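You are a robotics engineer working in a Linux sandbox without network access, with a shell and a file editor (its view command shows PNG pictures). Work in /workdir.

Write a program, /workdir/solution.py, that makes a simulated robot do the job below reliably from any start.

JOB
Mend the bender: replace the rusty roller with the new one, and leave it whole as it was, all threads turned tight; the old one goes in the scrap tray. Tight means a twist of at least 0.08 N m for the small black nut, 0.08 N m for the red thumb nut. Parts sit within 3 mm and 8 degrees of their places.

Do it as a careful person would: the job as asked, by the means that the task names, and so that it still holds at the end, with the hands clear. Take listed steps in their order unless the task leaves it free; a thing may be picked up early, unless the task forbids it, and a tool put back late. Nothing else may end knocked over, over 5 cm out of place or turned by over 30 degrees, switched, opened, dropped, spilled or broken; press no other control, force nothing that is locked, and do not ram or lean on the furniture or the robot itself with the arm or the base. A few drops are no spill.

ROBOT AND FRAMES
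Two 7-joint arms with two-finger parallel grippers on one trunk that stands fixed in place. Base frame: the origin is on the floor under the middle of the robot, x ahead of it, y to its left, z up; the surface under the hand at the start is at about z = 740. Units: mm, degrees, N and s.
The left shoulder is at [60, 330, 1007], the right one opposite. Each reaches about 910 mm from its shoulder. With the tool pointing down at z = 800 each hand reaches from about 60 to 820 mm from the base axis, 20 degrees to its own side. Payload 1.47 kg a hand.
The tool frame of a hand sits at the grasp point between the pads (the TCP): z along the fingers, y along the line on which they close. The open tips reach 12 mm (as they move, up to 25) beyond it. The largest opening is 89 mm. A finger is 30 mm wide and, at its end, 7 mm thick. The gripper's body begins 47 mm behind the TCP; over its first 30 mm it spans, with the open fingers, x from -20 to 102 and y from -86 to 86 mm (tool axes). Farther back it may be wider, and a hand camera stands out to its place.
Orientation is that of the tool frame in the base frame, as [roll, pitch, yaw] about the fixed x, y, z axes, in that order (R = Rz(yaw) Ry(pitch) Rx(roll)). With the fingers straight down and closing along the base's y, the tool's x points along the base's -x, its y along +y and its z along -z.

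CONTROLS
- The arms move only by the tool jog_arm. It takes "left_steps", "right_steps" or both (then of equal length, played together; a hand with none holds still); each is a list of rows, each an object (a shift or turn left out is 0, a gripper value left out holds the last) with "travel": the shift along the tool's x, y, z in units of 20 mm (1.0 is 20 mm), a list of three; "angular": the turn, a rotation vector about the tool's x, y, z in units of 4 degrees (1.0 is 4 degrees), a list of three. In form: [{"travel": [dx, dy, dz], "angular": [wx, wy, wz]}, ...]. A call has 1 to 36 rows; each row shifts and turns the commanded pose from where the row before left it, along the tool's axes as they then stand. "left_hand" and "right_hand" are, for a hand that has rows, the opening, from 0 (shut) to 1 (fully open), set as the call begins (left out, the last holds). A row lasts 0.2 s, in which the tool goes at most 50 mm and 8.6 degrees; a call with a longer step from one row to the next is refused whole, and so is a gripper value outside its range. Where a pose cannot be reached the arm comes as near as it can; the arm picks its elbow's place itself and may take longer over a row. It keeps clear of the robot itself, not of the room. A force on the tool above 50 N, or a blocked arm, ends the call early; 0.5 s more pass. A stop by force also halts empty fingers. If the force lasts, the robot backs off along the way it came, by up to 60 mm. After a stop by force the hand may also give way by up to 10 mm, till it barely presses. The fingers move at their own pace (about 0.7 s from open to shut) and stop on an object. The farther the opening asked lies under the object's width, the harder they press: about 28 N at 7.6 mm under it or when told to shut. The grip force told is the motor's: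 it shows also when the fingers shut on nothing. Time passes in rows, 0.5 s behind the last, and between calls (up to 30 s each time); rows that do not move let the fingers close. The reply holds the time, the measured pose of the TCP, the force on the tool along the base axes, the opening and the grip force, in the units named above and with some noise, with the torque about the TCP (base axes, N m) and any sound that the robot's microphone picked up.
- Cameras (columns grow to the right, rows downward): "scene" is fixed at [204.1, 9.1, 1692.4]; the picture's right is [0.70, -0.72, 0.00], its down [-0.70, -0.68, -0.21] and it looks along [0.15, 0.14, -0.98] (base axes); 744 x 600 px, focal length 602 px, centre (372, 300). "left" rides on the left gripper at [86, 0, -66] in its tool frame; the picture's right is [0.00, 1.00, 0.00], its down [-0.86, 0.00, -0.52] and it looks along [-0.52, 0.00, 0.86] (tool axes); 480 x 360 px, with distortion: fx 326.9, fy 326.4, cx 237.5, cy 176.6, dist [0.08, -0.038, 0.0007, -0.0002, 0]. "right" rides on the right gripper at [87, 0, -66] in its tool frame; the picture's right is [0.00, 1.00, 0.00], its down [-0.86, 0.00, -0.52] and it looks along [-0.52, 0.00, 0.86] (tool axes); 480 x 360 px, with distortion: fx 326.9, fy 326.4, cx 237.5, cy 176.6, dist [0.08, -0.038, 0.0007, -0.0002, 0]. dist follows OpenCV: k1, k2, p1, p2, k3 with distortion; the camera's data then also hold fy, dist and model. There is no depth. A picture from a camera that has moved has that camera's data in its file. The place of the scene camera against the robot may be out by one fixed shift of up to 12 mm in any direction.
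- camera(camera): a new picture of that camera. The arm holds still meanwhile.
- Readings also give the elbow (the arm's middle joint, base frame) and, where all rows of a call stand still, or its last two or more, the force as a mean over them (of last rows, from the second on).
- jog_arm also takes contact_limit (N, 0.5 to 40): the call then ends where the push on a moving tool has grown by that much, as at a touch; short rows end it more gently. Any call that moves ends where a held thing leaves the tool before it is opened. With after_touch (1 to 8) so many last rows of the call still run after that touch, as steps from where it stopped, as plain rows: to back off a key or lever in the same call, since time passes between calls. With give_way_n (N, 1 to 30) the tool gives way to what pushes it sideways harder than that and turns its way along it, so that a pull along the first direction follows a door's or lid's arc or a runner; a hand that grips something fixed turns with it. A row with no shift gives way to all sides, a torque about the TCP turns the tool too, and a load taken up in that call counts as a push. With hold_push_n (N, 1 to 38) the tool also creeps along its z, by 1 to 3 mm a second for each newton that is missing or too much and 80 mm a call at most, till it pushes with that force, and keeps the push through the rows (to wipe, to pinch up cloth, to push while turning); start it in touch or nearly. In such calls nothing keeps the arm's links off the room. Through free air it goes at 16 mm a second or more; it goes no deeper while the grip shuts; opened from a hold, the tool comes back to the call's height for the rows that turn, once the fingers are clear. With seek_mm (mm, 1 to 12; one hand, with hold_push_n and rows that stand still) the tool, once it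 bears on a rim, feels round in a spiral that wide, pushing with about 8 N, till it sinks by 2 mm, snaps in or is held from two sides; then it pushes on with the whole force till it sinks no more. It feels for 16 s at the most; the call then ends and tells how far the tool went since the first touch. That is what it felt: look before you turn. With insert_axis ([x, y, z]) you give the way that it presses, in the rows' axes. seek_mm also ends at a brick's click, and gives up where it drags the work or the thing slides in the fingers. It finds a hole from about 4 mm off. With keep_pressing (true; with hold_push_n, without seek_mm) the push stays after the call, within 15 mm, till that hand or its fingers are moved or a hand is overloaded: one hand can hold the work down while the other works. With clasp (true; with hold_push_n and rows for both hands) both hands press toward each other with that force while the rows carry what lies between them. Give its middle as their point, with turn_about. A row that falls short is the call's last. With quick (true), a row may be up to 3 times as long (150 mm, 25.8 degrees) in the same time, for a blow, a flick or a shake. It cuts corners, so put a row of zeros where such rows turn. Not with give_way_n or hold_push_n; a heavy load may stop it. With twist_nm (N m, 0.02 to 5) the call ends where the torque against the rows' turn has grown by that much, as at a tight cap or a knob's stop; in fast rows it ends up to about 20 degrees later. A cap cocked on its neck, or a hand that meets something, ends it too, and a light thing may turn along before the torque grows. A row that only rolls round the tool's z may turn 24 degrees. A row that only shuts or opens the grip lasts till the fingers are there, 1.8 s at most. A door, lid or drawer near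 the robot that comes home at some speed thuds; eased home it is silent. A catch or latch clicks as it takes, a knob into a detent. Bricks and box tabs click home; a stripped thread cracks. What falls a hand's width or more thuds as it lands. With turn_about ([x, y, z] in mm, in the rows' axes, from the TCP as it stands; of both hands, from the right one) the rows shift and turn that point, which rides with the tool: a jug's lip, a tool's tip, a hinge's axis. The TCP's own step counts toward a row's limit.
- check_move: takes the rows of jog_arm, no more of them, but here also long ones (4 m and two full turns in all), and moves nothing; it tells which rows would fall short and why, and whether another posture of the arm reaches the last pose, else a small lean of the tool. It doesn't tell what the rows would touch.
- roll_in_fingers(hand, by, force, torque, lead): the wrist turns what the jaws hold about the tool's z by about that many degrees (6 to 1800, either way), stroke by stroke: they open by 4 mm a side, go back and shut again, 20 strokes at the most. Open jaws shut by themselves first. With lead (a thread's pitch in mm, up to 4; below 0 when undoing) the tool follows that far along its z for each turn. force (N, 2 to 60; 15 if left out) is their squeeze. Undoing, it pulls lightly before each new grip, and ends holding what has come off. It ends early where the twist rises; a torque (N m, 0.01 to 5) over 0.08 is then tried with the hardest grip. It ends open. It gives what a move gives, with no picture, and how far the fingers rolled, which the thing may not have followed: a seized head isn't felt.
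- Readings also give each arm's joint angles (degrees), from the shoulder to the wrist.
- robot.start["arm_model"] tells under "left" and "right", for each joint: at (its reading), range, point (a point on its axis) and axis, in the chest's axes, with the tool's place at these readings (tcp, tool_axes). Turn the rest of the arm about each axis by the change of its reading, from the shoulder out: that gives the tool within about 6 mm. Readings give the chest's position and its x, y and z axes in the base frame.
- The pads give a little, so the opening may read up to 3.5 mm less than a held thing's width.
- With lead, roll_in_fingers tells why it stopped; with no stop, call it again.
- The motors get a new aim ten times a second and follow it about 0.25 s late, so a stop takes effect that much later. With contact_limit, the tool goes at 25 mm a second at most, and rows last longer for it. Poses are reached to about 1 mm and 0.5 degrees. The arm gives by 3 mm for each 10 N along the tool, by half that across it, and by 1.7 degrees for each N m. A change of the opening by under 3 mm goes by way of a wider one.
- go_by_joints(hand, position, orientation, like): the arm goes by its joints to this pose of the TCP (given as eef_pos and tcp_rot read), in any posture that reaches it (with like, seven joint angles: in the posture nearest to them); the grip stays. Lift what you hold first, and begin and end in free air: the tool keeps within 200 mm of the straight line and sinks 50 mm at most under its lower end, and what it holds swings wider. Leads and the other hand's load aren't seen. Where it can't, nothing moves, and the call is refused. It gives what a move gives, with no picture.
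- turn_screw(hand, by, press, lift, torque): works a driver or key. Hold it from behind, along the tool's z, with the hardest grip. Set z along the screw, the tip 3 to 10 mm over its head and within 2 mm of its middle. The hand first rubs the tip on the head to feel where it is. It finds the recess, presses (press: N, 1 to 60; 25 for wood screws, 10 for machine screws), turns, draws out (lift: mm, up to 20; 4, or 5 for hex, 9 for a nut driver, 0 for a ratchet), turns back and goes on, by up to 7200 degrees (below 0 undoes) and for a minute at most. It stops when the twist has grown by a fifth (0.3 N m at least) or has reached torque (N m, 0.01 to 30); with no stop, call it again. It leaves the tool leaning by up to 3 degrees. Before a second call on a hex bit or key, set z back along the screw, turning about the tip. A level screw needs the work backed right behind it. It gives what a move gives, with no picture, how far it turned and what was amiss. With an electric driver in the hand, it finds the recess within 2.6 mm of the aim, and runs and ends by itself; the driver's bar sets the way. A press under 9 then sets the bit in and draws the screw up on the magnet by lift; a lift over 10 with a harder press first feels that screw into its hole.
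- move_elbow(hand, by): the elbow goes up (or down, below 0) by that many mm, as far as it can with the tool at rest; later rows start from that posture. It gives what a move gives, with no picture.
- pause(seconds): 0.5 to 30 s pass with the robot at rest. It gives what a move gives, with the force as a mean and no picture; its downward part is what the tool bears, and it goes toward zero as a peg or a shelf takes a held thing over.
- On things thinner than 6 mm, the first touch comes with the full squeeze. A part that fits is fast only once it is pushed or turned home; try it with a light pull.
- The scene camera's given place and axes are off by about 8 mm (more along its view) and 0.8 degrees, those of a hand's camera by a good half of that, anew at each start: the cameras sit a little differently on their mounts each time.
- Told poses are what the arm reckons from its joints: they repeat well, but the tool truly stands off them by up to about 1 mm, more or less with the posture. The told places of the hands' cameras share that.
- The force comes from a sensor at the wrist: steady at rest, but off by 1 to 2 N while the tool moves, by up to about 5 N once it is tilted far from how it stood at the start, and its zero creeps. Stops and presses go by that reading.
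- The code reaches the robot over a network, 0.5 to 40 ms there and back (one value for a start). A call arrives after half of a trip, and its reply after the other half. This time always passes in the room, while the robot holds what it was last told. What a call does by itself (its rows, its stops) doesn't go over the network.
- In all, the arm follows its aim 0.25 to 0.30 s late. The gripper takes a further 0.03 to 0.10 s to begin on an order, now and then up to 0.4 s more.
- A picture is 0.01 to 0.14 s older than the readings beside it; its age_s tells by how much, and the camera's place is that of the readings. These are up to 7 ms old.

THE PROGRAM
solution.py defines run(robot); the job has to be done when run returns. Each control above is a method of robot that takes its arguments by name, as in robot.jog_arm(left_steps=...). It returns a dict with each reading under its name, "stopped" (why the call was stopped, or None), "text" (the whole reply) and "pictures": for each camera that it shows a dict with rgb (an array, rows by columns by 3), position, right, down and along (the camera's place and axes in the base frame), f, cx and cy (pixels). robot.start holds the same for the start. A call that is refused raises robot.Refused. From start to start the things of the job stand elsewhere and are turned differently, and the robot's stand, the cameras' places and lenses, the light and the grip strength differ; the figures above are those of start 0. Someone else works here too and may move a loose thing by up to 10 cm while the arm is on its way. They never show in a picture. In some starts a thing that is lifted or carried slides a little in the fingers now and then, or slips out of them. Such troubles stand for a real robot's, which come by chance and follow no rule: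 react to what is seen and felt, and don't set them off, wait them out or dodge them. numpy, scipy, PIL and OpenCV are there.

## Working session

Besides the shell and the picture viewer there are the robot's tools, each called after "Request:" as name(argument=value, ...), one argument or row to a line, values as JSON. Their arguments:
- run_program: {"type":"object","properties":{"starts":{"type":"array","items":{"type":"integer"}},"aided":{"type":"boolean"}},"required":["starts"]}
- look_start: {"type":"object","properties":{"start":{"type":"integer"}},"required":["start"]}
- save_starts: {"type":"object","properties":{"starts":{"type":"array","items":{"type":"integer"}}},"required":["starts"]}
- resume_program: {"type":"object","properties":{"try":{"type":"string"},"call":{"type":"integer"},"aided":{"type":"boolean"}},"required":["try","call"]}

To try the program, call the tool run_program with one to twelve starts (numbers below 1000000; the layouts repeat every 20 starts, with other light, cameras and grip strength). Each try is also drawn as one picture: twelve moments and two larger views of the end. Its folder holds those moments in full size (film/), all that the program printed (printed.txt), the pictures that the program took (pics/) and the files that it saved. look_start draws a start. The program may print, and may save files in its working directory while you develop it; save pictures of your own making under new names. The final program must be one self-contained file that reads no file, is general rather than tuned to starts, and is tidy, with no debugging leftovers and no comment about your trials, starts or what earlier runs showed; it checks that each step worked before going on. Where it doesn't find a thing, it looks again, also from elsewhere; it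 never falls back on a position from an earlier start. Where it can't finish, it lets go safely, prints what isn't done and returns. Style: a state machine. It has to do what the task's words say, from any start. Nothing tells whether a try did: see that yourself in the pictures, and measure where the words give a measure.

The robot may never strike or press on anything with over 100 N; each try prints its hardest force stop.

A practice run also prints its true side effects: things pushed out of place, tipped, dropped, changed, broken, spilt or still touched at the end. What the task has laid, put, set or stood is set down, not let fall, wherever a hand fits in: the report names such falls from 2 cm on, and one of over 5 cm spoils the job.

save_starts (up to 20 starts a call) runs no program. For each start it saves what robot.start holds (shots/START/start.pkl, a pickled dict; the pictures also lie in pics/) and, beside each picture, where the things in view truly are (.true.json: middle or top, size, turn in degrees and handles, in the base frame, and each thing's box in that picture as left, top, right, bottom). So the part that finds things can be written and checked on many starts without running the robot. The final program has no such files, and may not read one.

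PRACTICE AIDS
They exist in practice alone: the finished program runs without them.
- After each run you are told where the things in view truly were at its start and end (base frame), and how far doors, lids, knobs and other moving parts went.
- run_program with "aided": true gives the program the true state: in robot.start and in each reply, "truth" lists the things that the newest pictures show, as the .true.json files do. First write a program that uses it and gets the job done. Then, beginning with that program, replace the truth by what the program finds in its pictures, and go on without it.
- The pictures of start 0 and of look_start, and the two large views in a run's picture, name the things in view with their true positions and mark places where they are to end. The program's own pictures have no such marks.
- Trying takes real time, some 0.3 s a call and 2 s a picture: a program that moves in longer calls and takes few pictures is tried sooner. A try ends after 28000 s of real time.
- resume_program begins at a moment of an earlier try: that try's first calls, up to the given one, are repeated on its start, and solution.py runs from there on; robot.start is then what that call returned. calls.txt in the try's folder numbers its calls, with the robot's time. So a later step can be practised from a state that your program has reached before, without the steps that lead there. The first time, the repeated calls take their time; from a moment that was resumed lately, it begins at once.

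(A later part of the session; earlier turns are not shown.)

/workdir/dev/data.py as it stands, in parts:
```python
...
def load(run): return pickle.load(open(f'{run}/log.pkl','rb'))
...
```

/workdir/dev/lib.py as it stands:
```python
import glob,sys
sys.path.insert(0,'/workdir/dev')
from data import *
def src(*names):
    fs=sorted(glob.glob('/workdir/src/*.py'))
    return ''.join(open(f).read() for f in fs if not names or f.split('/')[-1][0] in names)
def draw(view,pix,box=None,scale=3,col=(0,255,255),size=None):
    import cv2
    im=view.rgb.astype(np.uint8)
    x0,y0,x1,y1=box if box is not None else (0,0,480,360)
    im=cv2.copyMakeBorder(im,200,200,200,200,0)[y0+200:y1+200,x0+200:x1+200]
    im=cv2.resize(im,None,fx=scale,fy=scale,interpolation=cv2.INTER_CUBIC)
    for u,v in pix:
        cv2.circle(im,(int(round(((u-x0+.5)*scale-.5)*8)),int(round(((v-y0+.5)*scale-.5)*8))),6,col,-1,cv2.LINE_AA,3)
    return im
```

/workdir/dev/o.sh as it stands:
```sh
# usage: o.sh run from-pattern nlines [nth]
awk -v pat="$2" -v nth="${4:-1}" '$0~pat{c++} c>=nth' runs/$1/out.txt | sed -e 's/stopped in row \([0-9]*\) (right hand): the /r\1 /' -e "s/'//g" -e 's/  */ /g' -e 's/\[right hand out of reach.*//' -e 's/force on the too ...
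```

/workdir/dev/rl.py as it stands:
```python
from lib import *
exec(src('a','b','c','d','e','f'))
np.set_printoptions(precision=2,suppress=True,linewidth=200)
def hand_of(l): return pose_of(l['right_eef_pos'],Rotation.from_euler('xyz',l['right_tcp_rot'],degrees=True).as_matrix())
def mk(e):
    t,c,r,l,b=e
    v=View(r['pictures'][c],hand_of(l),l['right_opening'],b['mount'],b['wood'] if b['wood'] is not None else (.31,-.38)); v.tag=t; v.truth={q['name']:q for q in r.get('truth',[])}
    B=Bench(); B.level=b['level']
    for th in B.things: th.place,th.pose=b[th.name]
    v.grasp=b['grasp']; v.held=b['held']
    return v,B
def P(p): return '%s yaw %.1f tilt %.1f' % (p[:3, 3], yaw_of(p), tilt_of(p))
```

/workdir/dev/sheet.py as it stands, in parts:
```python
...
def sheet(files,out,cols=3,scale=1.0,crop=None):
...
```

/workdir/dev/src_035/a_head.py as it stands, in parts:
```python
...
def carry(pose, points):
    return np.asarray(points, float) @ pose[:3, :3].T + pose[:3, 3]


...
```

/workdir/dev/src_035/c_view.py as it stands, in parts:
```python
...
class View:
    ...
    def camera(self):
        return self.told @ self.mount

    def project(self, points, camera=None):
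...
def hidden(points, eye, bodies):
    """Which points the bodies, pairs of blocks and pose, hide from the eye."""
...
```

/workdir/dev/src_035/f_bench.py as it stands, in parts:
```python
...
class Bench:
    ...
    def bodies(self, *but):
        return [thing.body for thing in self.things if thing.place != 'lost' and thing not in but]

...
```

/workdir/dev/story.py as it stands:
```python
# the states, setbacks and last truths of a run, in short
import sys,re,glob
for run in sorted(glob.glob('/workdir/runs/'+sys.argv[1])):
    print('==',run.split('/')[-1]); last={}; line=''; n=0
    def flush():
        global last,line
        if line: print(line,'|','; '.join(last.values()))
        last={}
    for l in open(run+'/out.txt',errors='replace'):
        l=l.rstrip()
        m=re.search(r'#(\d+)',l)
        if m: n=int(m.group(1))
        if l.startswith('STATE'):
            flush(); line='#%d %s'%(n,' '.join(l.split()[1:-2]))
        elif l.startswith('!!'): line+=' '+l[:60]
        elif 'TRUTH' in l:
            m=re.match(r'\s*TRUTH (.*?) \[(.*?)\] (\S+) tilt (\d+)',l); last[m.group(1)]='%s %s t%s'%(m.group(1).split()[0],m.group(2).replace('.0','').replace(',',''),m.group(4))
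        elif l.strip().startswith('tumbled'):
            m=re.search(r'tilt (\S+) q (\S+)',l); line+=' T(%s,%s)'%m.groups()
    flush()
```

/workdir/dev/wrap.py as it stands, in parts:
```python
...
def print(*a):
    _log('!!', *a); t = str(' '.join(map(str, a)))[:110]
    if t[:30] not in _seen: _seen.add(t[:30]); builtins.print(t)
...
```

Request:
run_program(
  starts=[81,84,90,97,100,101,102,103,104,105,106,107],
  aided=true,
)

```text
start 81: the program ran to its end; ended at 667 s after 263 calls; force stops 0; side effects: none; picture: runs/035_start81/film.png
truly, at the start (base frame, mm): new roller middle [438.0, 119.0, 758.0], turned 168.0 degrees; brass guide roller middle [376.0, 53.0, 767.0], turned -90.0 degrees; brass guide roller middle [376.0, -13.0, 767.0], turned -90.0 degrees; crank middle [353.0, -14.0, 805.0], turned -90.0 degrees; white spacer middle [353.0, 20.0, 802.0], turned -90.0 degrees; small black nut middle [376.0, 53.0, 779.0], turned -90.0 degrees; small black nut middle [376.0, -13.0, 779.0], turned -90.0 degrees; red thumb nut middle [353.0, 20.0, 813.0], turned -90.0 degrees; rusty roller middle [353.0, 20.0, 778.0], turned -90.0 degrees; scrap top [307.0, 247.0, 744.0], turned -60.0 degrees; bender leaflet middle [592.0, 131.0, 873.0], turned -91.0 degrees; scrap tray middle [307.0, 247.0, 754.0], turned -60.0 degrees; pickup carton middle [518.0, -290.0, 753.0], turned -86.0 degrees; knob carton middle [433.0, -300.0, 752.0], turned -96.0 degrees; pick carton middle [353.0, -290.0, 749.0], turned -82.0 degrees; wax tin middle [273.0, -300.0, 749.0], turned -90.0 degrees
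truly, at the end (base frame, mm): new roller middle [353.0, 20.0, 778.0], turned -180.0 degrees; brass guide roller middle [376.0, 53.0, 767.0], turned -90.0 degrees; brass guide roller middle [376.0, -13.0, 767.0], turned -90.0 degrees; crank middle [353.0, -14.0, 805.0], turned -90.0 degrees; white spacer middle [353.0, 20.0, 802.0], turned 95.0 degrees; small black nut middle [376.0, 53.0, 779.0], turned -90.0 degrees; small black nut middle [376.0, -13.0, 779.0], turned -90.0 degrees; red thumb nut middle [353.0, 20.0, 813.0], turned -62.0 degrees; rusty roller middle [308.0, 248.0, 762.0], turned -113.0 degrees; scrap top [307.0, 247.0, 744.0], turned -60.0 degrees; bender leaflet middle [592.0, 131.0, 873.0], turned -91.0 degrees; scrap tray middle [307.0, 247.0, 754.0], turned -60.0 degrees
The bender is mended and the rusty roller is in the scrap tray.

start 84: the program ran to its end; ended at 653 s after 271 calls; force stops 0; side effects: none; picture: runs/035_start84/film.png
truly, at the start (base frame, mm): new roller middle [409.0, -29.0, 758.0], turned 178.0 degrees; brass guide roller middle [426.0, 153.0, 767.0], turned -90.0 degrees; brass guide roller middle [426.0, 87.0, 767.0], turned -90.0 degrees; crank middle [403.0, 86.0, 805.0], turned -90.0 degrees; white spacer middle [403.0, 120.0, 802.0], turned -90.0 degrees; small black nut middle [426.0, 153.0, 779.0], turned -90.0 degrees; small black nut middle [426.0, 87.0, 779.0], turned -90.0 degrees; red thumb nut middle [403.0, 120.0, 813.0], turned -90.0 degrees; rusty roller middle [403.0, 120.0, 778.0], turned -90.0 degrees; scrap top [457.0, 304.0, 744.0], turned -108.0 degrees; pick carton middle [403.0, -190.0, 749.0], turned -82.0 degrees; wax tin middle [323.0, -200.0, 749.0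], turned -90.0 degrees; knob carton middle [483.0, -200.0, 752.0], turned -96.0 degrees; scrap tray middle [457.0, 304.0, 754.0], turned -108.0 degrees; pickup carton middle [568.0, -190.0, 753.0], turned -86.0 degrees; blue card box inner wall middle [453.0, -321.0, 741.0], turned to 0.0 degrees (shut 90.0, open 0.0)
truly, at the end (base frame, mm): new roller middle [403.0, 120.0, 778.0], turned -180.0 degrees; brass guide roller middle [426.0, 153.0, 767.0], turned -90.0 degrees; brass guide roller middle [426.0, 87.0, 767.0], turned -90.0 degrees; crank middle [403.0, 86.0, 805.0], turned -90.0 degrees; white spacer middle [403.0, 120.0, 802.0], turned 123.0 degrees; small black nut middle [426.0, 153.0, 779.0], turned -90.0 degrees; small black nut middle [426.0, 87.0, 779.0], turned -90.0 degrees; red thumb nut middle [403.0, 120.0, 813.0], turned -61.0 degrees; rusty roller middle [454.0, 298.0, 762.0], turned -122.0 degrees; scrap top [457.0, 304.0, 744.0], turned -108.0 degrees; scrap tray middle [457.0, 304.0, 754.0], turned -108.0 degrees; bender leaflet middle [709.0, 162.0, 873.0], turned -76.0 degrees
truly, parts that move: blue card box inner wall turns from 90 (shut) to 0 (open) degrees: 0 at the start, 0 to 0 on the way, 0 at the end
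The bender is mended and the rusty roller is in the scrap tray.

start 90: the program ran to its end; ended at 699 s after 287 calls; force stops 0; side effects: none; picture: runs/035_start90/film.png
truly, at the start (base frame, mm): new roller middle [553.0, 51.0, 758.0], turned -75.0 degrees; brass guide roller middle [476.0, 53.0, 767.0], turned -90.0 degrees; brass guide roller middle [476.0, -13.0, 767.0], turned -90.0 degrees; crank middle [453.0, -14.0, 805.0], turned -90.0 degrees; white spacer middle [453.0, 20.0, 802.0], turned -90.0 degrees; small black nut middle [476.0, 53.0, 779.0], turned -90.0 degrees; small black nut middle [476.0, -13.0, 779.0], turned -90.0 degrees; red thumb nut middle [453.0, 20.0, 813.0], turned -90.0 degrees; rusty roller middle [453.0, 20.0, 778.0], turned -90.0 degrees; scrap top [456.0, 249.0, 744.0], turned -109.0 degrees; scrap tray middle [456.0, 249.0, 754.0], turned -109.0 degrees; pick carton middle [453.0, -290.0, 749.0], turned -82.0 degrees; wax tin middle [373.0, -300.0, 749.0], turned -90.0 degrees; knob carton middle [533.0, -300.0, 752.0], turned -96.0 degrees; bender leaflet middle [719.0, 161.0, 873.0], turned -98.0 degrees; pickup carton middle [618.0, -290.0, 753.0], turned -86.0 degrees
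truly, at the end (base frame, mm): new roller middle [453.0, 20.0, 778.0], turned -90.0 degrees; brass guide roller middle [476.0, 53.0, 767.0], turned -90.0 degrees; brass guide roller middle [476.0, -13.0, 767.0], turned -90.0 degrees; crank middle [453.0, -14.0, 805.0], turned -90.0 degrees; white spacer middle [453.0, 20.0, 802.0], turned 123.0 degrees; small black nut middle [476.0, 53.0, 779.0], turned -90.0 degrees; small black nut middle [476.0, -13.0, 779.0], turned -90.0 degrees; red thumb nut middle [453.0, 20.0, 813.0], turned -1.0 degrees; rusty roller middle [457.0, 249.0, 762.0], turned -124.0 degrees; scrap top [456.0, 249.0, 744.0], turned -109.0 degrees; scrap tray middle [456.0, 249.0, 754.0], turned -109.0 degrees; bender leaflet middle [719.0, 161.0, 873.0], turned -98.0 degrees
truly, parts that move: blue card box inner wall turns from 90 (shut) to 0 (open) degrees: 0 at the start, 0 to 0 on the way, 0 at the end; blue card box wall top turns from 90 (shut) to 0 (open) degrees: 0 at the start, 0 to 0 on the way, 0 at the end
put_on: the white spacer has slid in the fingers
The bender is mended and the rusty roller is in the scrap tray.

start 97: the program ran to its end; ended at 726 s after 341 calls; force stops 0; side effects: none; picture: runs/035_start97/film.png
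truly, at the start (base frame, mm): new roller middle [585.0, -165.0, 758.0], turned 118.0 degrees; brass guide roller middle [576.0, 53.0, 767.0], turned -90.0 degrees; brass guide roller middle [576.0, -13.0, 767.0], turned -90.0 degrees; crank middle [553.0, -15.0, 805.0], turned -90.0 degrees; white spacer middle [553.0, 20.0, 802.0], turned -90.0 degrees; small black nut middle [576.0, 53.0, 779.0], turned -90.0 degrees; small black nut middle [576.0, -13.0, 779.0], turned -90.0 degrees; red thumb nut middle [553.0, 20.0, 813.0], turned -90.0 degrees; rusty roller middle [553.0, 20.0, 778.0], turned -90.0 degrees; scrap top [494.0, 241.0, 744.0], turned -120.0 degrees; scrap tray middle [494.0, 241.0, 754.0], turned -120.0 degrees; wax tin middle [473.0, -300.0, 749.0], turned -90.0 degrees; bender leaflet middle [783.0, 132.0, 873.0], turned -90.0 degrees; pick carton middle [553.0, -290.0, 749.0], turned -82.0 degrees
truly, at the end (base frame, mm): new roller middle [553.0, 20.0, 778.0], turned 90.0 degrees; brass guide roller middle [576.0, 53.0, 767.0], turned -90.0 degrees; brass guide roller middle [576.0, -13.0, 767.0], turned -90.0 degrees; crank middle [553.0, -15.0, 805.0], turned -91.0 degrees; white spacer middle [553.0, 20.0, 802.0], turned -162.0 degrees; small black nut middle [576.0, 53.0, 779.0], turned -90.0 degrees; small black nut middle [576.0, -13.0, 779.0], turned -90.0 degrees; red thumb nut middle [553.0, 20.0, 813.0], turned -91.0 degrees; rusty roller middle [494.0, 241.0, 762.0], turned -77.0 degrees; scrap top [494.0, 241.0, 744.0], turned -120.0 degrees; bender leaflet middle [783.0, 132.0, 873.0], turned -90.0 degrees; scrap tray middle [494.0, 241.0, 754.0], turned -120.0 degrees
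The bender is mended and the rusty roller is in the scrap tray.

start 100: the program ran to its end; ended at 644 s after 257 calls; force stops 0; side effects: none; picture: runs/035_start100/film.png
truly, at the start (base frame, mm): new roller middle [392.0, -86.0, 758.0], turned -131.0 degrees; brass guide roller middle [426.0, 103.0, 767.0], turned -90.0 degrees; brass guide roller middle [426.0, 37.0, 767.0], turned -90.0 degrees; crank middle [403.0, 35.0, 805.0], turned -90.0 degrees; white spacer middle [403.0, 70.0, 802.0], turned -90.0 degrees; small black nut middle [426.0, 103.0, 779.0], turned -90.0 degrees; small black nut middle [426.0, 37.0, 779.0], turned -90.0 degrees; red thumb nut middle [403.0, 70.0, 813.0], turned -90.0 degrees; rusty roller middle [403.0, 70.0, 778.0], turned -90.0 degrees; scrap top [349.0, 266.0, 744.0], turned -125.0 degrees; scrap tray middle [349.0, 266.0, 754.0], turned -125.0 degrees; knob carton middle [483.0, -250.0, 752.0], turned -96.0 degrees; pick carton middle [403.0, -240.0, 749.0], turned -82.0 degrees; pickup carton middle [568.0, -240.0, 753.0], turned -86.0 degrees; wax tin middle [323.0, -250.0, 749.0], turned -90.0 degrees; bender leaflet middle [700.0, 191.0, 873.0], turned -84.0 degrees
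truly, at the end (base frame, mm): new roller middle [403.0, 70.0, 778.0], turned -90.0 degrees; brass guide roller middle [426.0, 103.0, 767.0], turned -90.0 degrees; brass guide roller middle [426.0, 37.0, 767.0], turned -90.0 degrees; crank middle [403.0, 35.0, 805.0], turned -91.0 degrees; white spacer middle [403.0, 70.0, 802.0], turned 105.0 degrees; small black nut middle [426.0, 103.0, 779.0], turned -90.0 degrees; small black nut middle [426.0, 37.0, 779.0], turned -90.0 degrees; red thumb nut middle [403.0, 70.0, 813.0], turned -1.0 degrees; rusty roller middle [349.0, 266.0, 762.0], turned -116.0 degrees; scrap top [349.0, 266.0, 744.0], turned -125.0 degrees; scrap tray middle [349.0, 266.0, 754.0], turned -125.0 degrees; bender leaflet middle [700.0, 191.0, 873.0], turned -84.0 degrees
truly, parts that move: blue card box inner wall turns from 90 (shut) to 0 (open) degrees: 0 at the start, 0 to 0 on the way, 0 at the end; blue card box wall top turns from 90 (shut) to 0 (open) degrees: 0 at the start, 0 to 0 on the way, 0 at the end; blue card box front wall turns from 90 (shut) to 0 (open) degrees: -0 at the start, -0 to -0 on the way, -0 at the end
The bender is mended and the rusty roller is in the scrap tray.

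start 101: the program ran to its end; ended at 710 s after 300 calls; force stops 0; side effects: none; picture: runs/035_start101/film.png
truly, at the start (base frame, mm): new roller middle [438.0, 119.0, 758.0], turned 168.0 degrees; brass guide roller middle [376.0, 53.0, 767.0], turned -90.0 degrees; brass guide roller middle [376.0, -13.0, 767.0], turned -90.0 degrees; crank middle [353.0, -14.0, 805.0], turned -90.0 degrees; white spacer middle [353.0, 20.0, 802.0], turned -90.0 degrees; small black nut middle [376.0, 53.0, 779.0], turned -90.0 degrees; small black nut middle [376.0, -13.0, 779.0], turned -90.0 degrees; red thumb nut middle [353.0, 20.0, 813.0], turned -90.0 degrees; rusty roller middle [353.0, 20.0, 778.0], turned -90.0 degrees; scrap top [307.0, 247.0, 744.0], turned -60.0 degrees; bender leaflet middle [592.0, 131.0, 873.0], turned -91.0 degrees; pickup carton middle [518.0, -290.0, 753.0], turned -86.0 degrees; scrap tray middle [307.0, 247.0, 754.0], turned -60.0 degrees; knob carton middle [433.0, -300.0, 752.0], turned -96.0 degrees
truly, at the end (base frame, mm): new roller middle [353.0, 20.0, 778.0], turned -180.0 degrees; brass guide roller middle [376.0, 53.0, 767.0], turned -90.0 degrees; brass guide roller middle [376.0, -13.0, 767.0], turned -90.0 degrees; crank middle [353.0, -14.0, 805.0], turned -90.0 degrees; white spacer middle [353.0, 20.0, 802.0], turned 69.0 degrees; small black nut middle [376.0, 53.0, 779.0], turned -90.0 degrees; small black nut middle [376.0, -13.0, 779.0], turned -90.0 degrees; red thumb nut middle [353.0, 20.0, 813.0], turned -61.0 degrees; rusty roller middle [307.0, 247.0, 762.0], turned -113.0 degrees; scrap top [307.0, 247.0, 744.0], turned -60.0 degrees; bender leaflet middle [592.0, 131.0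, 873.0], turned -91.0 degrees; scrap tray middle [307.0, 247.0, 754.0], turned -60.0 degrees
put_on: stopped in row 3 (right hand): the held thing left the tool
The bender is mended and the rusty roller is in the scrap tray.

start 102: the program ran to its end; ended at 654 s after 254 calls; force stops 0; side effects: none; picture: runs/035_start102/film.png
truly, at the start (base frame, mm): new roller middle [536.0, -17.0, 758.0], turned 98.0 degrees; brass guide roller middle [426.0, 103.0, 767.0], turned -90.0 degrees; brass guide roller middle [426.0, 37.0, 767.0], turned -90.0 degrees; crank middle [403.0, 36.0, 805.0], turned -90.0 degrees; white spacer middle [403.0, 70.0, 802.0], turned -90.0 degrees; small black nut middle [426.0, 103.0, 779.0], turned -90.0 degrees; small black nut middle [426.0, 37.0, 779.0], turned -90.0 degrees; red thumb nut middle [403.0, 70.0, 813.0], turned -90.0 degrees; rusty roller middle [403.0, 70.0, 778.0], turned -90.0 degrees; scrap top [329.0, 254.0, 744.0], turned -68.0 degrees; pick carton middle [403.0, -240.0, 749.0], turned -82.0 degrees; wax tin middle [323.0, -250.0, 749.0], turned -90.0 degrees; knob carton middle [483.0, -250.0, 752.0], turned -96.0 degrees; scrap tray middle [329.0, 254.0, 754.0], turned -68.0 degrees; pickup carton middle [568.0, -240.0, 753.0], turned -86.0 degrees; bender leaflet middle [703.0, 129.0, 873.0], turned -94.0 degrees
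truly, at the end (base frame, mm): new roller middle [403.0, 70.0, 778.0], turned 90.0 degrees; brass guide roller middle [426.0, 103.0, 767.0], turned -90.0 degrees; brass guide roller middle [426.0, 37.0, 767.0], turned -90.0 degrees; crank middle [403.0, 35.0, 805.0], turned -90.0 degrees; small black nut middle [426.0, 103.0, 779.0], turned -90.0 degrees; small black nut middle [426.0, 37.0, 779.0], turned -90.0 degrees; red thumb nut middle [403.0, 70.0, 813.0], turned -90.0 degrees; rusty roller middle [328.0, 254.0, 762.0], turned -115.0 degrees; scrap top [329.0, 254.0, 744.0], turned -68.0 degrees; scrap tray middle [329.0, 254.0, 754.0], turned -68.0 degrees; bender leaflet middle [703.0, 129.0, 873.0], turned -94.0 degrees
truly, parts that move: blue card box inner wall turns from 90 (shut) to 0 (open) degrees: 0 at the start, 0 to 0 on the way, 0 at the end
The bender is mended and the rusty roller is in the scrap tray.

start 103: the program ran to its end; ended at 649 s after 262 calls; force stops 0; side effects: none; picture: runs/035_start103/film.png
truly, at the start (base frame, mm): new roller middle [255.0, -102.0, 758.0], turned 53.0 degrees; brass guide roller middle [376.0, 153.0, 767.0], turned -90.0 degrees; brass guide roller middle [376.0, 87.0, 767.0], turned -90.0 degrees; crank middle [353.0, 86.0, 805.0], turned -90.0 degrees; white spacer middle [353.0, 120.0, 802.0], turned -90.0 degrees; small black nut middle [376.0, 153.0, 779.0], turned -90.0 degrees; small black nut middle [376.0, 87.0, 779.0], turned -90.0 degrees; red thumb nut middle [353.0, 120.0, 813.0], turned -90.0 degrees; rusty roller middle [353.0, 120.0, 778.0], turned -90.0 degrees; scrap top [353.0, 367.0, 744.0], turned -73.0 degrees; pick carton middle [353.0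, -190.0, 749.0], turned -82.0 degrees; knob carton middle [433.0, -200.0, 752.0], turned -96.0 degrees; pickup carton middle [518.0, -190.0, 753.0], turned -86.0 degrees; wax tin middle [273.0, -200.0, 749.0], turned -90.0 degrees; bender leaflet middle [655.0, 228.0, 873.0], turned -92.0 degrees; scrap tray middle [353.0, 367.0, 754.0], turned -73.0 degrees
truly, at the end (base frame, mm): new roller middle [353.0, 120.0, 778.0], turned 90.0 degrees; brass guide roller middle [376.0, 153.0, 767.0], turned -90.0 degrees; brass guide roller middle [376.0, 87.0, 767.0], turned -90.0 degrees; crank middle [353.0, 85.0, 805.0], turned -90.0 degrees; small black nut middle [376.0, 153.0, 779.0], turned -90.0 degrees; small black nut middle [376.0, 87.0, 779.0], turned -90.0 degrees; red thumb nut middle [353.0, 120.0, 813.0], turned -1.0 degrees; rusty roller middle [352.0, 366.0, 762.0], turned -113.0 degrees; scrap top [353.0, 367.0, 744.0], turned -73.0 degrees; scrap tray middle [353.0, 367.0, 754.0], turned -73.0 degrees; bender leaflet middle [655.0, 228.0, 873.0], turned -92.0 degrees
truly, parts that move: blue card box inner wall turns from 90 (shut) to 0 (open) degrees: 0 at the start, 0 to 0 on the way, 0 at the end; blue card box right front ear turns from 90 (shut) to 0 (open) degrees: -0 at the start, -0 to -0 on the way, -0 at the end; blue card box wall top turns from 90 (shut) to 0 (open) degrees: 0 at the start, 0 to 0 on the way, 0 at the end; blue card box front wall turns from 90 (shut) to 0 (open) degrees: -0 at the start, -0 to -0 on the way, -0 at the end
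The bender is mended and the rusty roller is in the scrap tray.

start 104: the program ran to its end; ended at 658 s after 269 calls; force stops 0; side effects: none; picture: runs/035_start104/film.png
truly, at the start (base frame, mm): new roller middle [409.0, -29.0, 758.0], turned 178.0 degrees; brass guide roller middle [426.0, 153.0, 767.0], turned -90.0 degrees; brass guide roller middle [426.0, 87.0, 767.0], turned -90.0 degrees; crank middle [403.0, 86.0, 805.0], turned -90.0 degrees; white spacer middle [403.0, 120.0, 802.0], turned -90.0 degrees; small black nut middle [426.0, 153.0, 779.0], turned -90.0 degrees; small black nut middle [426.0, 87.0, 779.0], turned -90.0 degrees; red thumb nut middle [403.0, 120.0, 813.0], turned -90.0 degrees; rusty roller middle [403.0, 120.0, 778.0], turned -90.0 degrees; scrap top [457.0, 304.0, 744.0], turned -108.0 degrees; knob carton middle [483.0, -200.0, 752.0], turned -96.0 degrees; pick carton middle [403.0, -190.0, 749.0], turned -82.0 degrees; scrap tray middle [457.0, 304.0, 754.0], turned -108.0 degrees; pickup carton middle [568.0, -190.0, 753.0], turned -86.0 degrees; wax tin middle [323.0, -200.0, 749.0], turned -90.0 degrees; blue card box inner wall middle [453.0, -321.0, 741.0], turned to 0.0 degrees (shut 90.0, open 0.0)
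truly, at the end (base frame, mm): new roller middle [403.0, 120.0, 778.0], turned 180.0 degrees; brass guide roller middle [426.0, 153.0, 767.0], turned -90.0 degrees; brass guide roller middle [426.0, 87.0, 767.0], turned -90.0 degrees; crank middle [403.0, 86.0, 805.0], turned -91.0 degrees; white spacer middle [403.0, 120.0, 802.0], turned 43.0 degrees; small black nut middle [426.0, 153.0, 779.0], turned -90.0 degrees; small black nut middle [426.0, 87.0, 779.0], turned -90.0 degrees; red thumb nut middle [403.0, 120.0, 813.0], turned -61.0 degrees; rusty roller middle [453.0, 300.0, 762.0], turned -122.0 degrees; scrap top [457.0, 304.0, 744.0], turned -108.0 degrees; scrap tray middle [457.0, 304.0, 754.0], turned -108.0 degrees; bender leaflet middle [709.0, 162.0, 873.0], turned -76.0 degrees
truly, parts that move: blue card box inner wall turns from 90 (shut) to 0 (open) degrees: 0 at the start, 0 to 0 on the way, 0 at the end; blue card box wall top turns from 90 (shut) to 0 (open) degrees: 0 at the start, 0 to 0 on the way, 0 at the end
The bender is mended and the rusty roller is in the scrap tray.

start 105: the program ran to its end; ended at 696 s after 280 calls; force stops 0; side effects: none; picture: runs/035_start105/film.png
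truly, at the start (base frame, mm): new roller middle [322.0, -108.0, 758.0], turned 178.0 degrees; brass guide roller middle [376.0, 53.0, 767.0], turned -90.0 degrees; brass guide roller middle [376.0, -13.0, 767.0], turned -90.0 degrees; crank middle [353.0, -14.0, 805.0], turned -90.0 degrees; white spacer middle [353.0, 20.0, 802.0], turned -90.0 degrees; small black nut middle [376.0, 53.0, 779.0], turned -90.0 degrees; small black nut middle [376.0, -13.0, 779.0], turned -90.0 degrees; red thumb nut middle [353.0, 20.0, 813.0], turned -90.0 degrees; rusty roller middle [353.0, 20.0, 778.0], turned -90.0 degrees; scrap top [403.0, 243.0, 744.0], turned -111.0 degrees; bender leaflet middle [638.0, 4.0, 873.0], turned -104.0 degrees; pickup carton middle [518.0, -290.0, 753.0], turned -86.0 degrees; knob carton middle [433.0, -300.0, 752.0], turned -96.0 degrees; scrap tray middle [403.0, 243.0, 754.0], turned -111.0 degrees
truly, at the end (base frame, mm): new roller middle [353.0, 20.0, 778.0], turned -180.0 degrees; brass guide roller middle [376.0, 53.0, 767.0], turned -90.0 degrees; brass guide roller middle [376.0, -13.0, 767.0], turned -90.0 degrees; crank middle [353.0, -14.0, 805.0], turned -91.0 degrees; white spacer middle [353.0, 20.0, 802.0], turned -165.0 degrees; small black nut middle [376.0, 53.0, 779.0], turned -90.0 degrees; small black nut middle [376.0, -13.0, 779.0], turned -90.0 degrees; red thumb nut middle [353.0, 20.0, 813.0], turned -1.0 degrees; rusty roller middle [402.0, 243.0, 762.0], turned -121.0 degrees; scrap top [403.0, 243.0, 744.0], turned -111.0 degrees; scrap tray middle [403.0, 243.0, 754.0], turned -111.0 degrees; bender leaflet middle [638.0, 4.0, 873.0], turned -104.0 degrees
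put_on: the new roller has slid in the fingers
The bender is mended and the rusty roller is in the scrap tray.

start 106: the program ran to its end; ended at 644 s after 260 calls; force stops 0; side effects: none; picture: runs/035_start106/film.png
truly, at the start (base frame, mm): new roller middle [335.0, -51.0, 758.0], turned -62.0 degrees; brass guide roller middle [376.0, 153.0, 767.0], turned -90.0 degrees; brass guide roller middle [376.0, 87.0, 767.0], turned -90.0 degrees; crank middle [353.0, 85.0, 805.0], turned -90.0 degrees; small black nut middle [376.0, 153.0, 779.0], turned -90.0 degrees; small black nut middle [376.0, 87.0, 779.0], turned -90.0 degrees; red thumb nut middle [353.0, 120.0, 813.0], turned -90.0 degrees; rusty roller middle [353.0, 120.0, 778.0], turned -90.0 degrees; scrap top [376.0, 305.0, 744.0], turned -109.0 degrees; pickup carton middle [518.0, -190.0, 753.0], turned -86.0 degrees; knob carton middle [433.0, -200.0, 752.0], turned -96.0 degrees; pick carton middle [353.0, -190.0, 749.0], turned -82.0 degrees; bender leaflet middle [661.0, 193.0, 873.0], turned -92.0 degrees; scrap tray middle [376.0, 305.0, 754.0], turned -109.0 degrees; wax tin middle [273.0, -200.0, 749.0], turned -90.0 degrees; blue card box inner wall middle [403.0, -321.0, 741.0], turned to 0.0 degrees (shut 90.0, open 0.0)
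truly, at the end (base frame, mm): new roller middle [353.0, 120.0, 778.0], turned -90.0 degrees; brass guide roller middle [376.0, 153.0, 767.0], turned -90.0 degrees; brass guide roller middle [376.0, 87.0, 767.0], turned -90.0 degrees; crank middle [353.0, 85.0, 805.0], turned -90.0 degrees; small black nut middle [376.0, 153.0, 779.0], turned -90.0 degrees; small black nut middle [376.0, 87.0, 779.0], turned -90.0 degrees; red thumb nut middle [353.0, 120.0, 813.0], turned -1.0 degrees; rusty roller middle [377.0, 306.0, 762.0], turned -116.0 degrees; scrap top [376.0, 305.0, 744.0], turned -109.0 degrees; scrap tray middle [376.0, 305.0, 754.0], turned -109.0 degrees; bender leaflet middle [661.0, 193.0, 873.0], turned -92.0 degrees
truly, parts that move: blue card box inner wall turns from 90 (shut) to 0 (open) degrees: 0 at the start, 0 to 0 on the way, 0 at the end; blue card box wall top turns from 90 (shut) to 0 (open) degrees: 0 at the start, 0 to 0 on the way, 0 at the end; blue card box front wall turns from 90 (shut) to 0 (open) degrees: -0 at the start, -0 to -0 on the way, -0 at the end; blue card box right front ear turns from 90 (shut) to 0 (open) degrees: -0 at the start, -0 to -0 on the way, -0 at the end
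The bender is mended and the rusty roller is in the scrap tray.

start 107: the program ran to its end; ended at 668 s after 260 calls; force stops 0; side effects: none; picture: runs/035_start107/film.png
truly, at the start (base frame, mm): new roller middle [310.0, 130.0, 758.0], turned -6.0 degrees; brass guide roller middle [376.0, 53.0, 767.0], turned -90.0 degrees; brass guide roller middle [376.0, -13.0, 767.0], turned -90.0 degrees; crank middle [353.0, -14.0, 805.0], turned -90.0 degrees; white spacer middle [353.0, 20.0, 802.0], turned -90.0 degrees; small black nut middle [376.0, 53.0, 779.0], turned -90.0 degrees; small black nut middle [376.0, -13.0, 779.0], turned -90.0 degrees; red thumb nut middle [353.0, 20.0, 813.0], turned -90.0 degrees; rusty roller middle [353.0, 20.0, 778.0], turned -90.0 degrees; scrap top [304.0, 252.0, 744.0], turned -124.0 degrees; bender leaflet middle [581.0, 146.0, 873.0], turned -92.0 degrees; pickup carton middle [518.0, -290.0, 753.0], turned -86.0 degrees; knob carton middle [433.0, -300.0, 752.0], turned -96.0 degrees; pick carton middle [353.0, -290.0, 749.0], turned -82.0 degrees; scrap tray middle [304.0, 252.0, 754.0], turned -124.0 degrees; wax tin middle [273.0, -300.0, 749.0], turned -90.0 degrees
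truly, at the end (base frame, mm): new roller middle [353.0, 20.0, 778.0], turned 0.0 degrees; brass guide roller middle [376.0, 53.0, 767.0], turned -90.0 degrees; brass guide roller middle [376.0, -13.0, 767.0], turned -90.0 degrees; crank middle [354.0, -15.0, 805.0], turned -90.0 degrees; white spacer middle [353.0, 20.0, 802.0], turned 110.0 degrees; small black nut middle [376.0, 53.0, 779.0], turned -90.0 degrees; small black nut middle [376.0, -13.0, 779.0], turned -90.0 degrees; red thumb nut middle [353.0, 20.0, 813.0], turned -90.0 degrees; rusty roller middle [304.0, 252.0, 762.0], turned -113.0 degrees; scrap top [304.0, 252.0, 744.0], turned -124.0 degrees; bender leaflet middle [581.0, 146.0, 873.0], turned -92.0 degrees; scrap tray middle [304.0, 252.0, 754.0], turned -124.0 degrees
The bender is mended and the rusty roller is in the scrap tray.
```

```bash
cd /workdir; rm -rf dev/src_035; cp -r src dev/src_035; grep -h "calibrated" runs/035*/out.txt | cut -c1-110; for r in runs/035*; do echo "$r: $(grep -c 'STATE search' $r/out.txt) searches; $(grep END $r/out.txt)"; done; python3 dev/story.py 035_start101 | sed -n 20,40p | cut -c1-170; python3 dev/story.py 035_start97 | sed -n 5,45p | cut -c1-170
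```

```text
      calibrated [402.84  70.12 740.  ] yaw -0.1 tilt 0.0 q 0.75 mount [ 3.01  0.35 -4.25]
      calibrated [352.89  19.12 740.  ] yaw 0.4 tilt 0.0 q 0.76 mount [-0.9   1.6   1.53]
      calibrated [403.1   70.46 740.  ] yaw -0.1 tilt 0.0 q 0.77 mount [2.83 0.06 0.48]
      calibrated [352.05 120.56 740.  ] yaw -0.0 tilt 0.0 q 0.72 mount [-4.03  0.04  1.19]
      calibrated [403.1 121.5 740. ] yaw 0.2 tilt 0.0 q 0.75 mount [ 2.66 -0.68 -0.84]
      calibrated [352.86  19.9  740.  ] yaw 0.2 tilt 0.0 q 0.77 mount [ 0.7   6.9  -1.79]
      calibrated [353.61 119.75 740.  ] yaw 0.0 tilt 0.0 q 0.76 mount [-3.89  2.81  0.37]
      calibrated [352.6   21.03 740.  ] yaw 0.2 tilt 0.0 q 0.78 mount [ 0.03  0.88 -3.81]
      calibrated [353.19  19.8  740.  ] yaw 0.2 tilt 0.0 q 0.72 mount [-5.35 -1.03 15.6 ]
      calibrated [402.56 120.31 740.  ] yaw 0.1 tilt 0.0 q 0.78 mount [-0.11  1.18  1.86]
      calibrated [454.29  20.41 740.  ] yaw -0.0 tilt 0.0 q 0.74 mount [ 2.52  0.79 -1.44]
      calibrated [553.58  19.35 740.  ] yaw -0.3 tilt 0.0 q 0.76 mount [ 2.29  0.58 -5.49]
runs/035_start100: 2 searches; END cpu 24 setbacks 0
runs/035_start101: 3 searches; END cpu 27 setbacks 1
runs/035_start102: 2 searches; END cpu 24 setbacks 0
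runs/035_start103: 2 searches; END cpu 23 setbacks 0
runs/035_start104: 2 searches; END cpu 24 setbacks 0
runs/035_start105: 2 searches; END cpu 26 setbacks 1
runs/035_start106: 2 searches; END cpu 24 setbacks 0
runs/035_start107: 2 searches; END cpu 25 setbacks 0
runs/035_start81: 2 searches; END cpu 25 setbacks 0
runs/035_start84: 2 searches; END cpu 24 setbacks 0
runs/035_start90: 2 searches; END cpu 25 setbacks 1
runs/035_start97: 7 searches; END cpu 28 setbacks 0
#136 tighten_guides None | 
#151 take new roller | 
#159 lift new roller | new 438 119 770 t0
#160 put_on new roller | new 353 20 778 t0
#166 leave_on_post new roller | 
#170 take crank | 
#179 lift crank | crank 457 -96 762 t3
#180 put_on crank !! put_on: stopped in row 3 (right hand): the held thing lef | crank 457 -97 760 t0
#181 recover crank | 
#186 search crank | 
#197 take crank | 
#204 lift crank | crank 456 -97 773 t0
#205 put_on crank | crank 353 -14 806 t0
#210 leave_on_post crank | crank 353 -15 805 t5
#214 take white spacer | 
#221 lift white spacer | white 351 142 758 t0
#222 put_on white spacer | white 353 20 802 t3; crank 353 -14 806 t0
#240 leave_on_post white spacer | crank 353 -15 805 t5
#244 take red thumb nut | 
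#254 lift red thumb nut | red 448 19 759 t0
#255 put_on red thumb nut | red 353 20 819 t0
#15 measure_bender None | 
#35 search scrap tray | 
#45 search new roller | 
#53 unscrew red thumb nut | white 553 20 802 t4; red 553 20 825 t1
#64 lift red thumb nut | red 553 20 838 t1
#65 put_aside red thumb nut | red 555 -99 747 t1
#75 search red thumb nut | 
#90 take white spacer | 
#97 lift white spacer | white 553 20 838 t4
#98 put_aside white spacer | white 508 -124 745 t0
#108 take crank | 
#117 lift crank | crank 553 -16 852 t5
#118 put_aside crank | crank 628 -112 760 t0
#127 take rusty roller | 
#136 lift rusty roller | rusty 553 20 849 t0
#137 scrap rusty roller | rusty 494 241 762 t0
#150 tighten_guides None | 
#165 take new roller | crank 652 -172 760 t0
#174 lift new roller | new 585 -165 770 t0
#175 put_on new roller | new 553 20 778 t0
#181 leave_on_post new roller | 
#185 search crank | 
#197 take crank | 
#204 lift crank | crank 652 -172 772 t0
#205 put_on crank | crank 553 -14 807 t0
#212 leave_on_post crank | crank 553 -15 805 t5
#216 take white spacer | 
#226 lift white spacer | white 508 -124 757 t0
#227 put_on white spacer | white 553 20 801 t0; crank 553 -14 806 t0
#233 leave_on_post white spacer | crank 553 -15 805 t4; white 553 20 802 t4
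#237 take red thumb nut | 
#242 search red thumb nut | 
#254 take red thumb nut | 
#258 search red thumb nut | 
#270 take red thumb nut | 
#274 search red thumb nut | 
#286 take red thumb nut | 
#293 lift red thumb nut | red 555 -99 759 t0
#294 put_on red thumb nut | red 553 20 819 t0
#300 start_thread red thumb nut | red 553 20 819 t0
#303 screw_on red thumb nut | red 553 20 813 t0; white 553 20 802 t0
```

View /workdir/runs/035_start103/film.png

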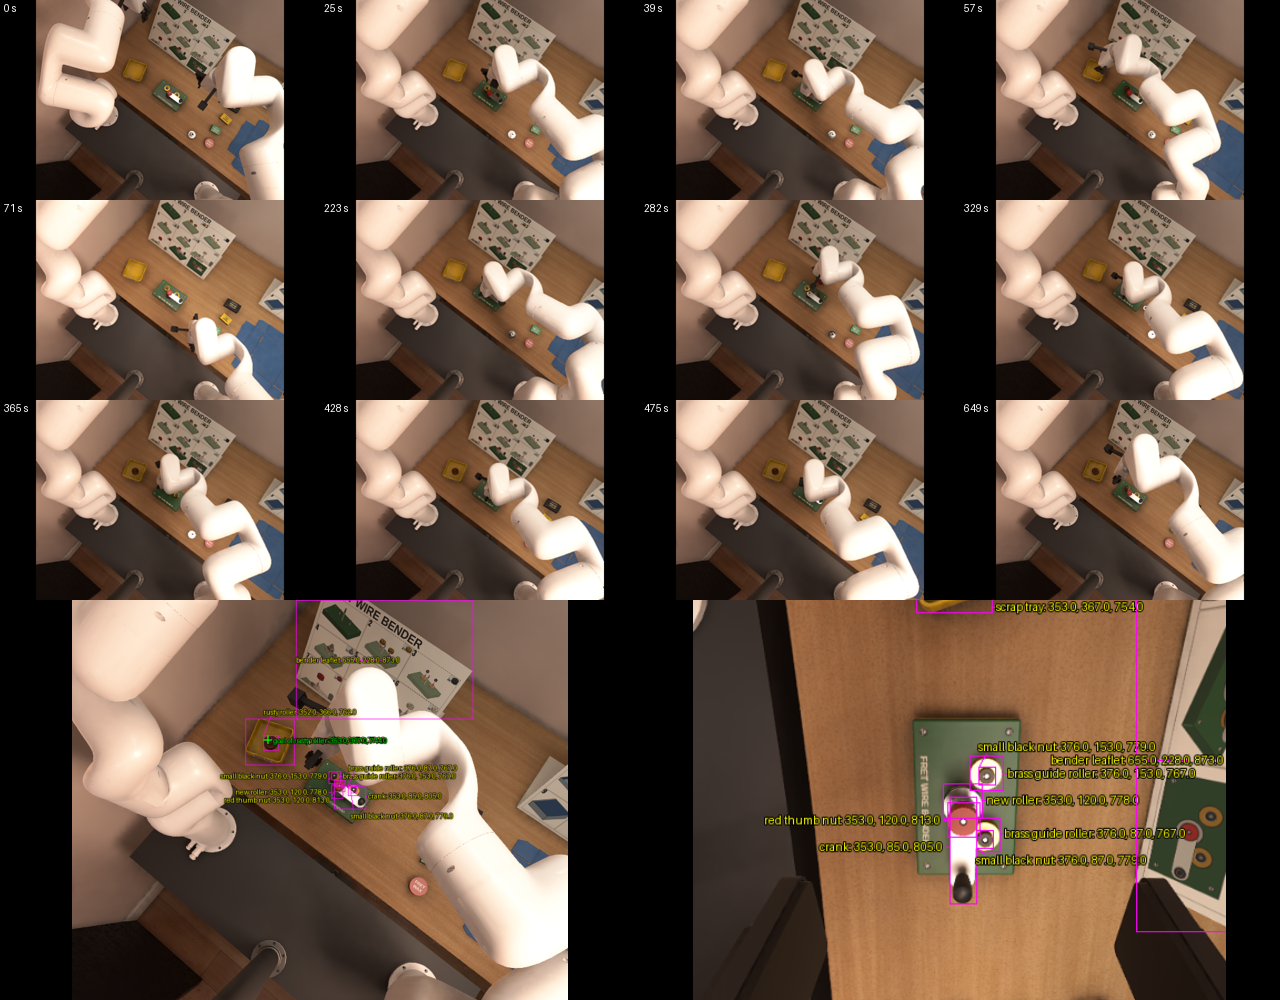

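```bash
cd /workdir; sh dev/o.sh 035_start97 "STATE take red" 62 | grep -v check | cut -c1-150;  sh dev/o.sh 035_start97 "STATE put_aside red" 18 | tail -6 | cut -c1-150
```

```text
STATE take red thumb nut cpu 24
 #239 jog_ 4 t490 [554.5 -99.6 826.1 -90.2 0.1 0.1] F [-0.7, -0.2, 0.3] Mz 0.0 op 35.6 J7 -58.4 
 #240 jog_ 3 t492 [ 555.2 -100.6 810.4 -90.2 0.1 0.1] F [-0.5, -0.2, 0.0] Mz -0.01 op 41.6 J7 -57.9 {right_hand: 0.47} 
 #241 pic 47
 settle red thumb nut [554.26 -99.1 740.1 ] yaw 0.0 tilt 0.0 q 0.00
STATE search red thumb nut cpu 24
 #243 jog_ 2 t494 [554.9 -99.4 890.6 -90.2 -0. 0.1] F [-0.4, 0.0, 0.2] Mz -0.01 op 41.6 J7 -59.9 
 #244 jog_ 1 t495 [554.9 -99.3 890.4 -90.2 0.1 0.1] F [-0.4, 0.0, -0.1] Mz -0.01 op 88.7 J7 -59.9 {right_hand: 1.0} 
 #246 jog_ 15 t498 [ 516. -100.1 939. -180.2 -0.1 31. ] F [-0.8, 0.3, 0.2] Mz -0.04 op 88.7 J7 58.1 
 #247 pic 48
 #249 jog_ 6 t500 [ 536.9 -107.5 841.6 -155.4 -0. 18.8] F [-0.9, -0.3, -0.1] Mz -0.03 op 88.7 J7 10.3 
 #250 pic 49
 #252 jog_ 9 t503 [ 554.7 -102.4 843.5 -110.2 0.1 8.3] F [-0.3, -0.3, 0.3] Mz -0.02 op 88.7 J7 -40.6 
 #253 pic 50
 settle red thumb nut [ 555.13 -100.12 740.1 ] yaw 0.0 tilt 0.0 q 0.95
 settle red thumb nut [ 555.54 -100.1 740.1 ] yaw 0.0 tilt 0.0 q 0.86
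STATE take red thumb nut cpu 25
 #256 jog_ 5 t506 [555.1 -99.8 811.3 -90.3 -0.3 0.2] F [-0.6, 0.1, 0.1] Mz -0.01 op 40.9 J7 -58.8 {right_hand: 0.47} 
 #257 pic 51
 settle red thumb nut [554.95 -98.5 740.1 ] yaw 0.0 tilt 0.0 q 0.00
STATE search red thumb nut cpu 25
 #259 jog_ 2 t508 [554.6 -99.2 889.3 -90.4 -0.3 0.2] F [-0.4, -0.1, -0.4] Mz -0.01 op 40.9 J7 -60.5 
 #260 jog_ 1 t509 [554.9 -99.4 889. -90.3 -0.2 -0.2] F [-0.5, -0.1, -0.1] Mz 0.0 op 88.7 J7 -60.2 {right_hand: 1.0} 
 #262 jog_ 15 t512 [ 515.9 -99.9 939.4 -179.8 -0.2 30.7] F [-0.8, 0.4, 0.4] Mz -0.05 op 88.7 J7 57.3 
 #263 pic 52
 #265 jog_ 6 t514 [ 537.3 -107.9 841.6 -154.9 -0.2 18.7] F [-0.6, 0.1, 0.2] Mz -0.03 op 88.7 J7 8.5 
 #266 pic 53
 #268 jog_ 9 t517 [ 554.4 -101.7 843.4 -109.8 0. 8.4] F [-0.3, -0.2, 0.0] Mz -0.02 op 88.7 J7 -42.5 
 #269 pic 54
 settle red thumb nut [ 555.34 -100.17 740.1 ] yaw 0.0 tilt 0.0 q 0.95
 settle red thumb nut [555.45 -99.93 740.1 ] yaw 0.0 tilt 0.0 q 0.87
STATE take red thumb nut cpu 25
 #272 jog_ 5 t519 [ 555.2 -100.1 810.6 -90.5 0.1 -0.1] F [-0.6, 0.1, 0.2] Mz -0.02 op 41.6 J7 -52.0 {right_hand: 0.47} 
 #273 pic 55
 settle red thumb nut [553.86 -99.48 740.1 ] yaw 0.0 tilt 0.0 q 0.00
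STATE search red thumb nut cpu 25
 #275 jog_ 2 t521 [ 554.7 -100.6 889.4 -90.5 0.1 -0.1] F [-0.5, 0.0, -0.5] Mz -0.02 op 41.6 J7 -60.0 
 #276 jog_ 1 t522 [ 554.9 -100.8 890.1 -90.5 0.1 -0.1] F [-0.2, 0.1, 0.0] Mz -0.03 op 88.4 J7 -60.0 {right_hand: 1.0} 
 #278 jog_ 15 t526 [ 515.9 -100.8 939.5 -179.6 -0.1 31.2] F [-0.6, 0.7, -0.1] Mz -0.07 op 88.4 J7 57.5 
 #279 pic 56
 #281 jog_ 6 t528 [ 537.5 -108.5 842. -155. 0. 18.8] F [-0.5, 0.2, 0.0] Mz -0.04 op 88.4 J7 8.8 
 #282 pic 57
 #284 jog_ 9 t531 [ 554.6 -102.2 844.1 -110. -0.3 8.5] F [-0.6, -0.1, 0.1] Mz -0.03 op 88.4 J7 -41.5 
 #285 pic 58
 settle red thumb nut [ 555.04 -100.18 740.1 ] yaw 0.0 tilt 0.0 q 0.94
 settle red thumb nut [ 555.63 -100.29 740.1 ] yaw 0.0 tilt 0.0 q 0.91
STATE take red thumb nut cpu 26
 #288 jog_ 5 t533 [554.9 -99.7 810.7 -89.9 0.3 -0.1] F [-0.5, 0.0, -0.2] Mz -0.01 op 41.2 J7 -61.0 {right_hand: 0.47} 
 #289 pic 59
 #290 jog_ 1 t534 [555.2 -99.7 805.2 -89.9 0.3 -0.1] F [-0.4, 0.3, 0.1] Mz -0.01 op 41.2 J7 -60.9 
 #291 jog_ 10 t537 [ 555. -100.4 767.9 -89.9 0.3 -0.1] F [-0.2, 0.3, 0.0] Mz -0.01 op 41.2 J7 -60.2 {contact_limit: 5} 
 #292 jog_ 1 t538 [ 554.9 -100.5 767.8 -89.9 0.3 -0.1] F [-0.2, 0.3, 0.0] Mz -0.01 op 26.8 J7 -60.2 {right_hand: 0.0} 
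 #293 pic 60
 seen_in_hand red thumb nut [ 6.32 -4.33 27.71] (was [ 0.37 0. 27.7 ]) q 0.09
STATE lift red thumb nut cpu 26
 #294 jog_ 3 t539 [555.4 -99.8 779.6 -89.9 0.3 -0.1] F [-0.5, 0.0, 0.1] Mz -0.03 op 26.8 J7 -60.3 {contact_limit: 15} 
 TRUTH red thumb nut [555.0, -99.0, 759.0] -90.0 tilt 0 [752.0, 765.0]
STATE put_on red thumb nut cpu 26
 #295 jog_ 5 t541 [554.4 -99.7 870.1 -89.9 0.3 -0.1] F [-0.6, 0.2, -0.4] Mz -0.02 op 26.8 J7 -61.8 
 TRUTH red thumb nut [554.0, -98.0, 849.0] -90.0 tilt 0 [842.0, 855.0]
 #296 jog_ 6 t543 [552.7 18.8 869.3 -89.9 0.3 -0.1] F [-0.4, 0.1, -0.1] Mz -0.01 op 26.8 J7 -49.9 
 TRUTH red thumb nut [552.0, 20.0, 848.0] -90.0 tilt 0 [842.0, 855.0]
 #74 pic 16
 settle red thumb nut [ 555.09 -103.55 740.1 ] yaw -90.0 tilt 0.0 q 0.00
STATE search red thumb nut cpu 15
 #76 jog_ 3 t286 [ 554.7 -100.1 890.4 -90. -0.2 -0.1] F [-0.6, -0.3, -0.1] Mz -0.02 op 41.2 J7 -58.3 
 #77 jog_ 1 t288 [554.8 -99.6 890.6 -90. -0.1 -0.3] F [-0.5, -0.3, 0.0] Mz 0.0 op 88.7 J7 -58.1 {right_hand: 1.0} 
 #79 jog_ 15 t291 [ 518. -99.5 939.5 -180.2 -0.3 30.7] F [-0.8, 0.1, -0.2] Mz -0.03 op 88.7 J7 57.2 
```

```bash
cd /workdir; cat > dev/t33.py <<'E'
from rl import *
ims=[]
L=load('runs/035_start97')
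for i in (16,47,51,59):
    v,B=mk(L[i]); part=B.nut
    cov=hidden(carry(part.pose, part.skin), v.camera[:3, 3], B.bodies(part)); print(i,cov.mean(),v.camera[:3,3],P(B.crank.pose),B.crank.place)
    px=np.vstack([v.project(carry(t.pose,t.skin)) for t in (B.nut,B.crank)])
    ims.append(draw(v,px,scale=1.5))
cv2.imwrite('v/sheet.png',np.vstack([np.hstack(ims[:2]),np.hstack(ims[2:])])[...,::-1])
E
python3 dev/t33.py
```

```text
16 0.5 [557.14 -11.06 877.03] [553.64  19.22 785.99] yaw -90.2 tilt 1.8 post
47 0.5 [558.27 -11.88 880.73] [553.79  19.31 786.4 ] yaw -90.3 tilt 0.0 post
51 0.5 [557.94 -11.29 882.05] [553.79  19.31 786.4 ] yaw -90.3 tilt 0.0 post
59 0.5416666666666666 [557.88 -11.15 880.82] [553.79  19.31 786.4 ] yaw -90.3 tilt 0.0 post
```

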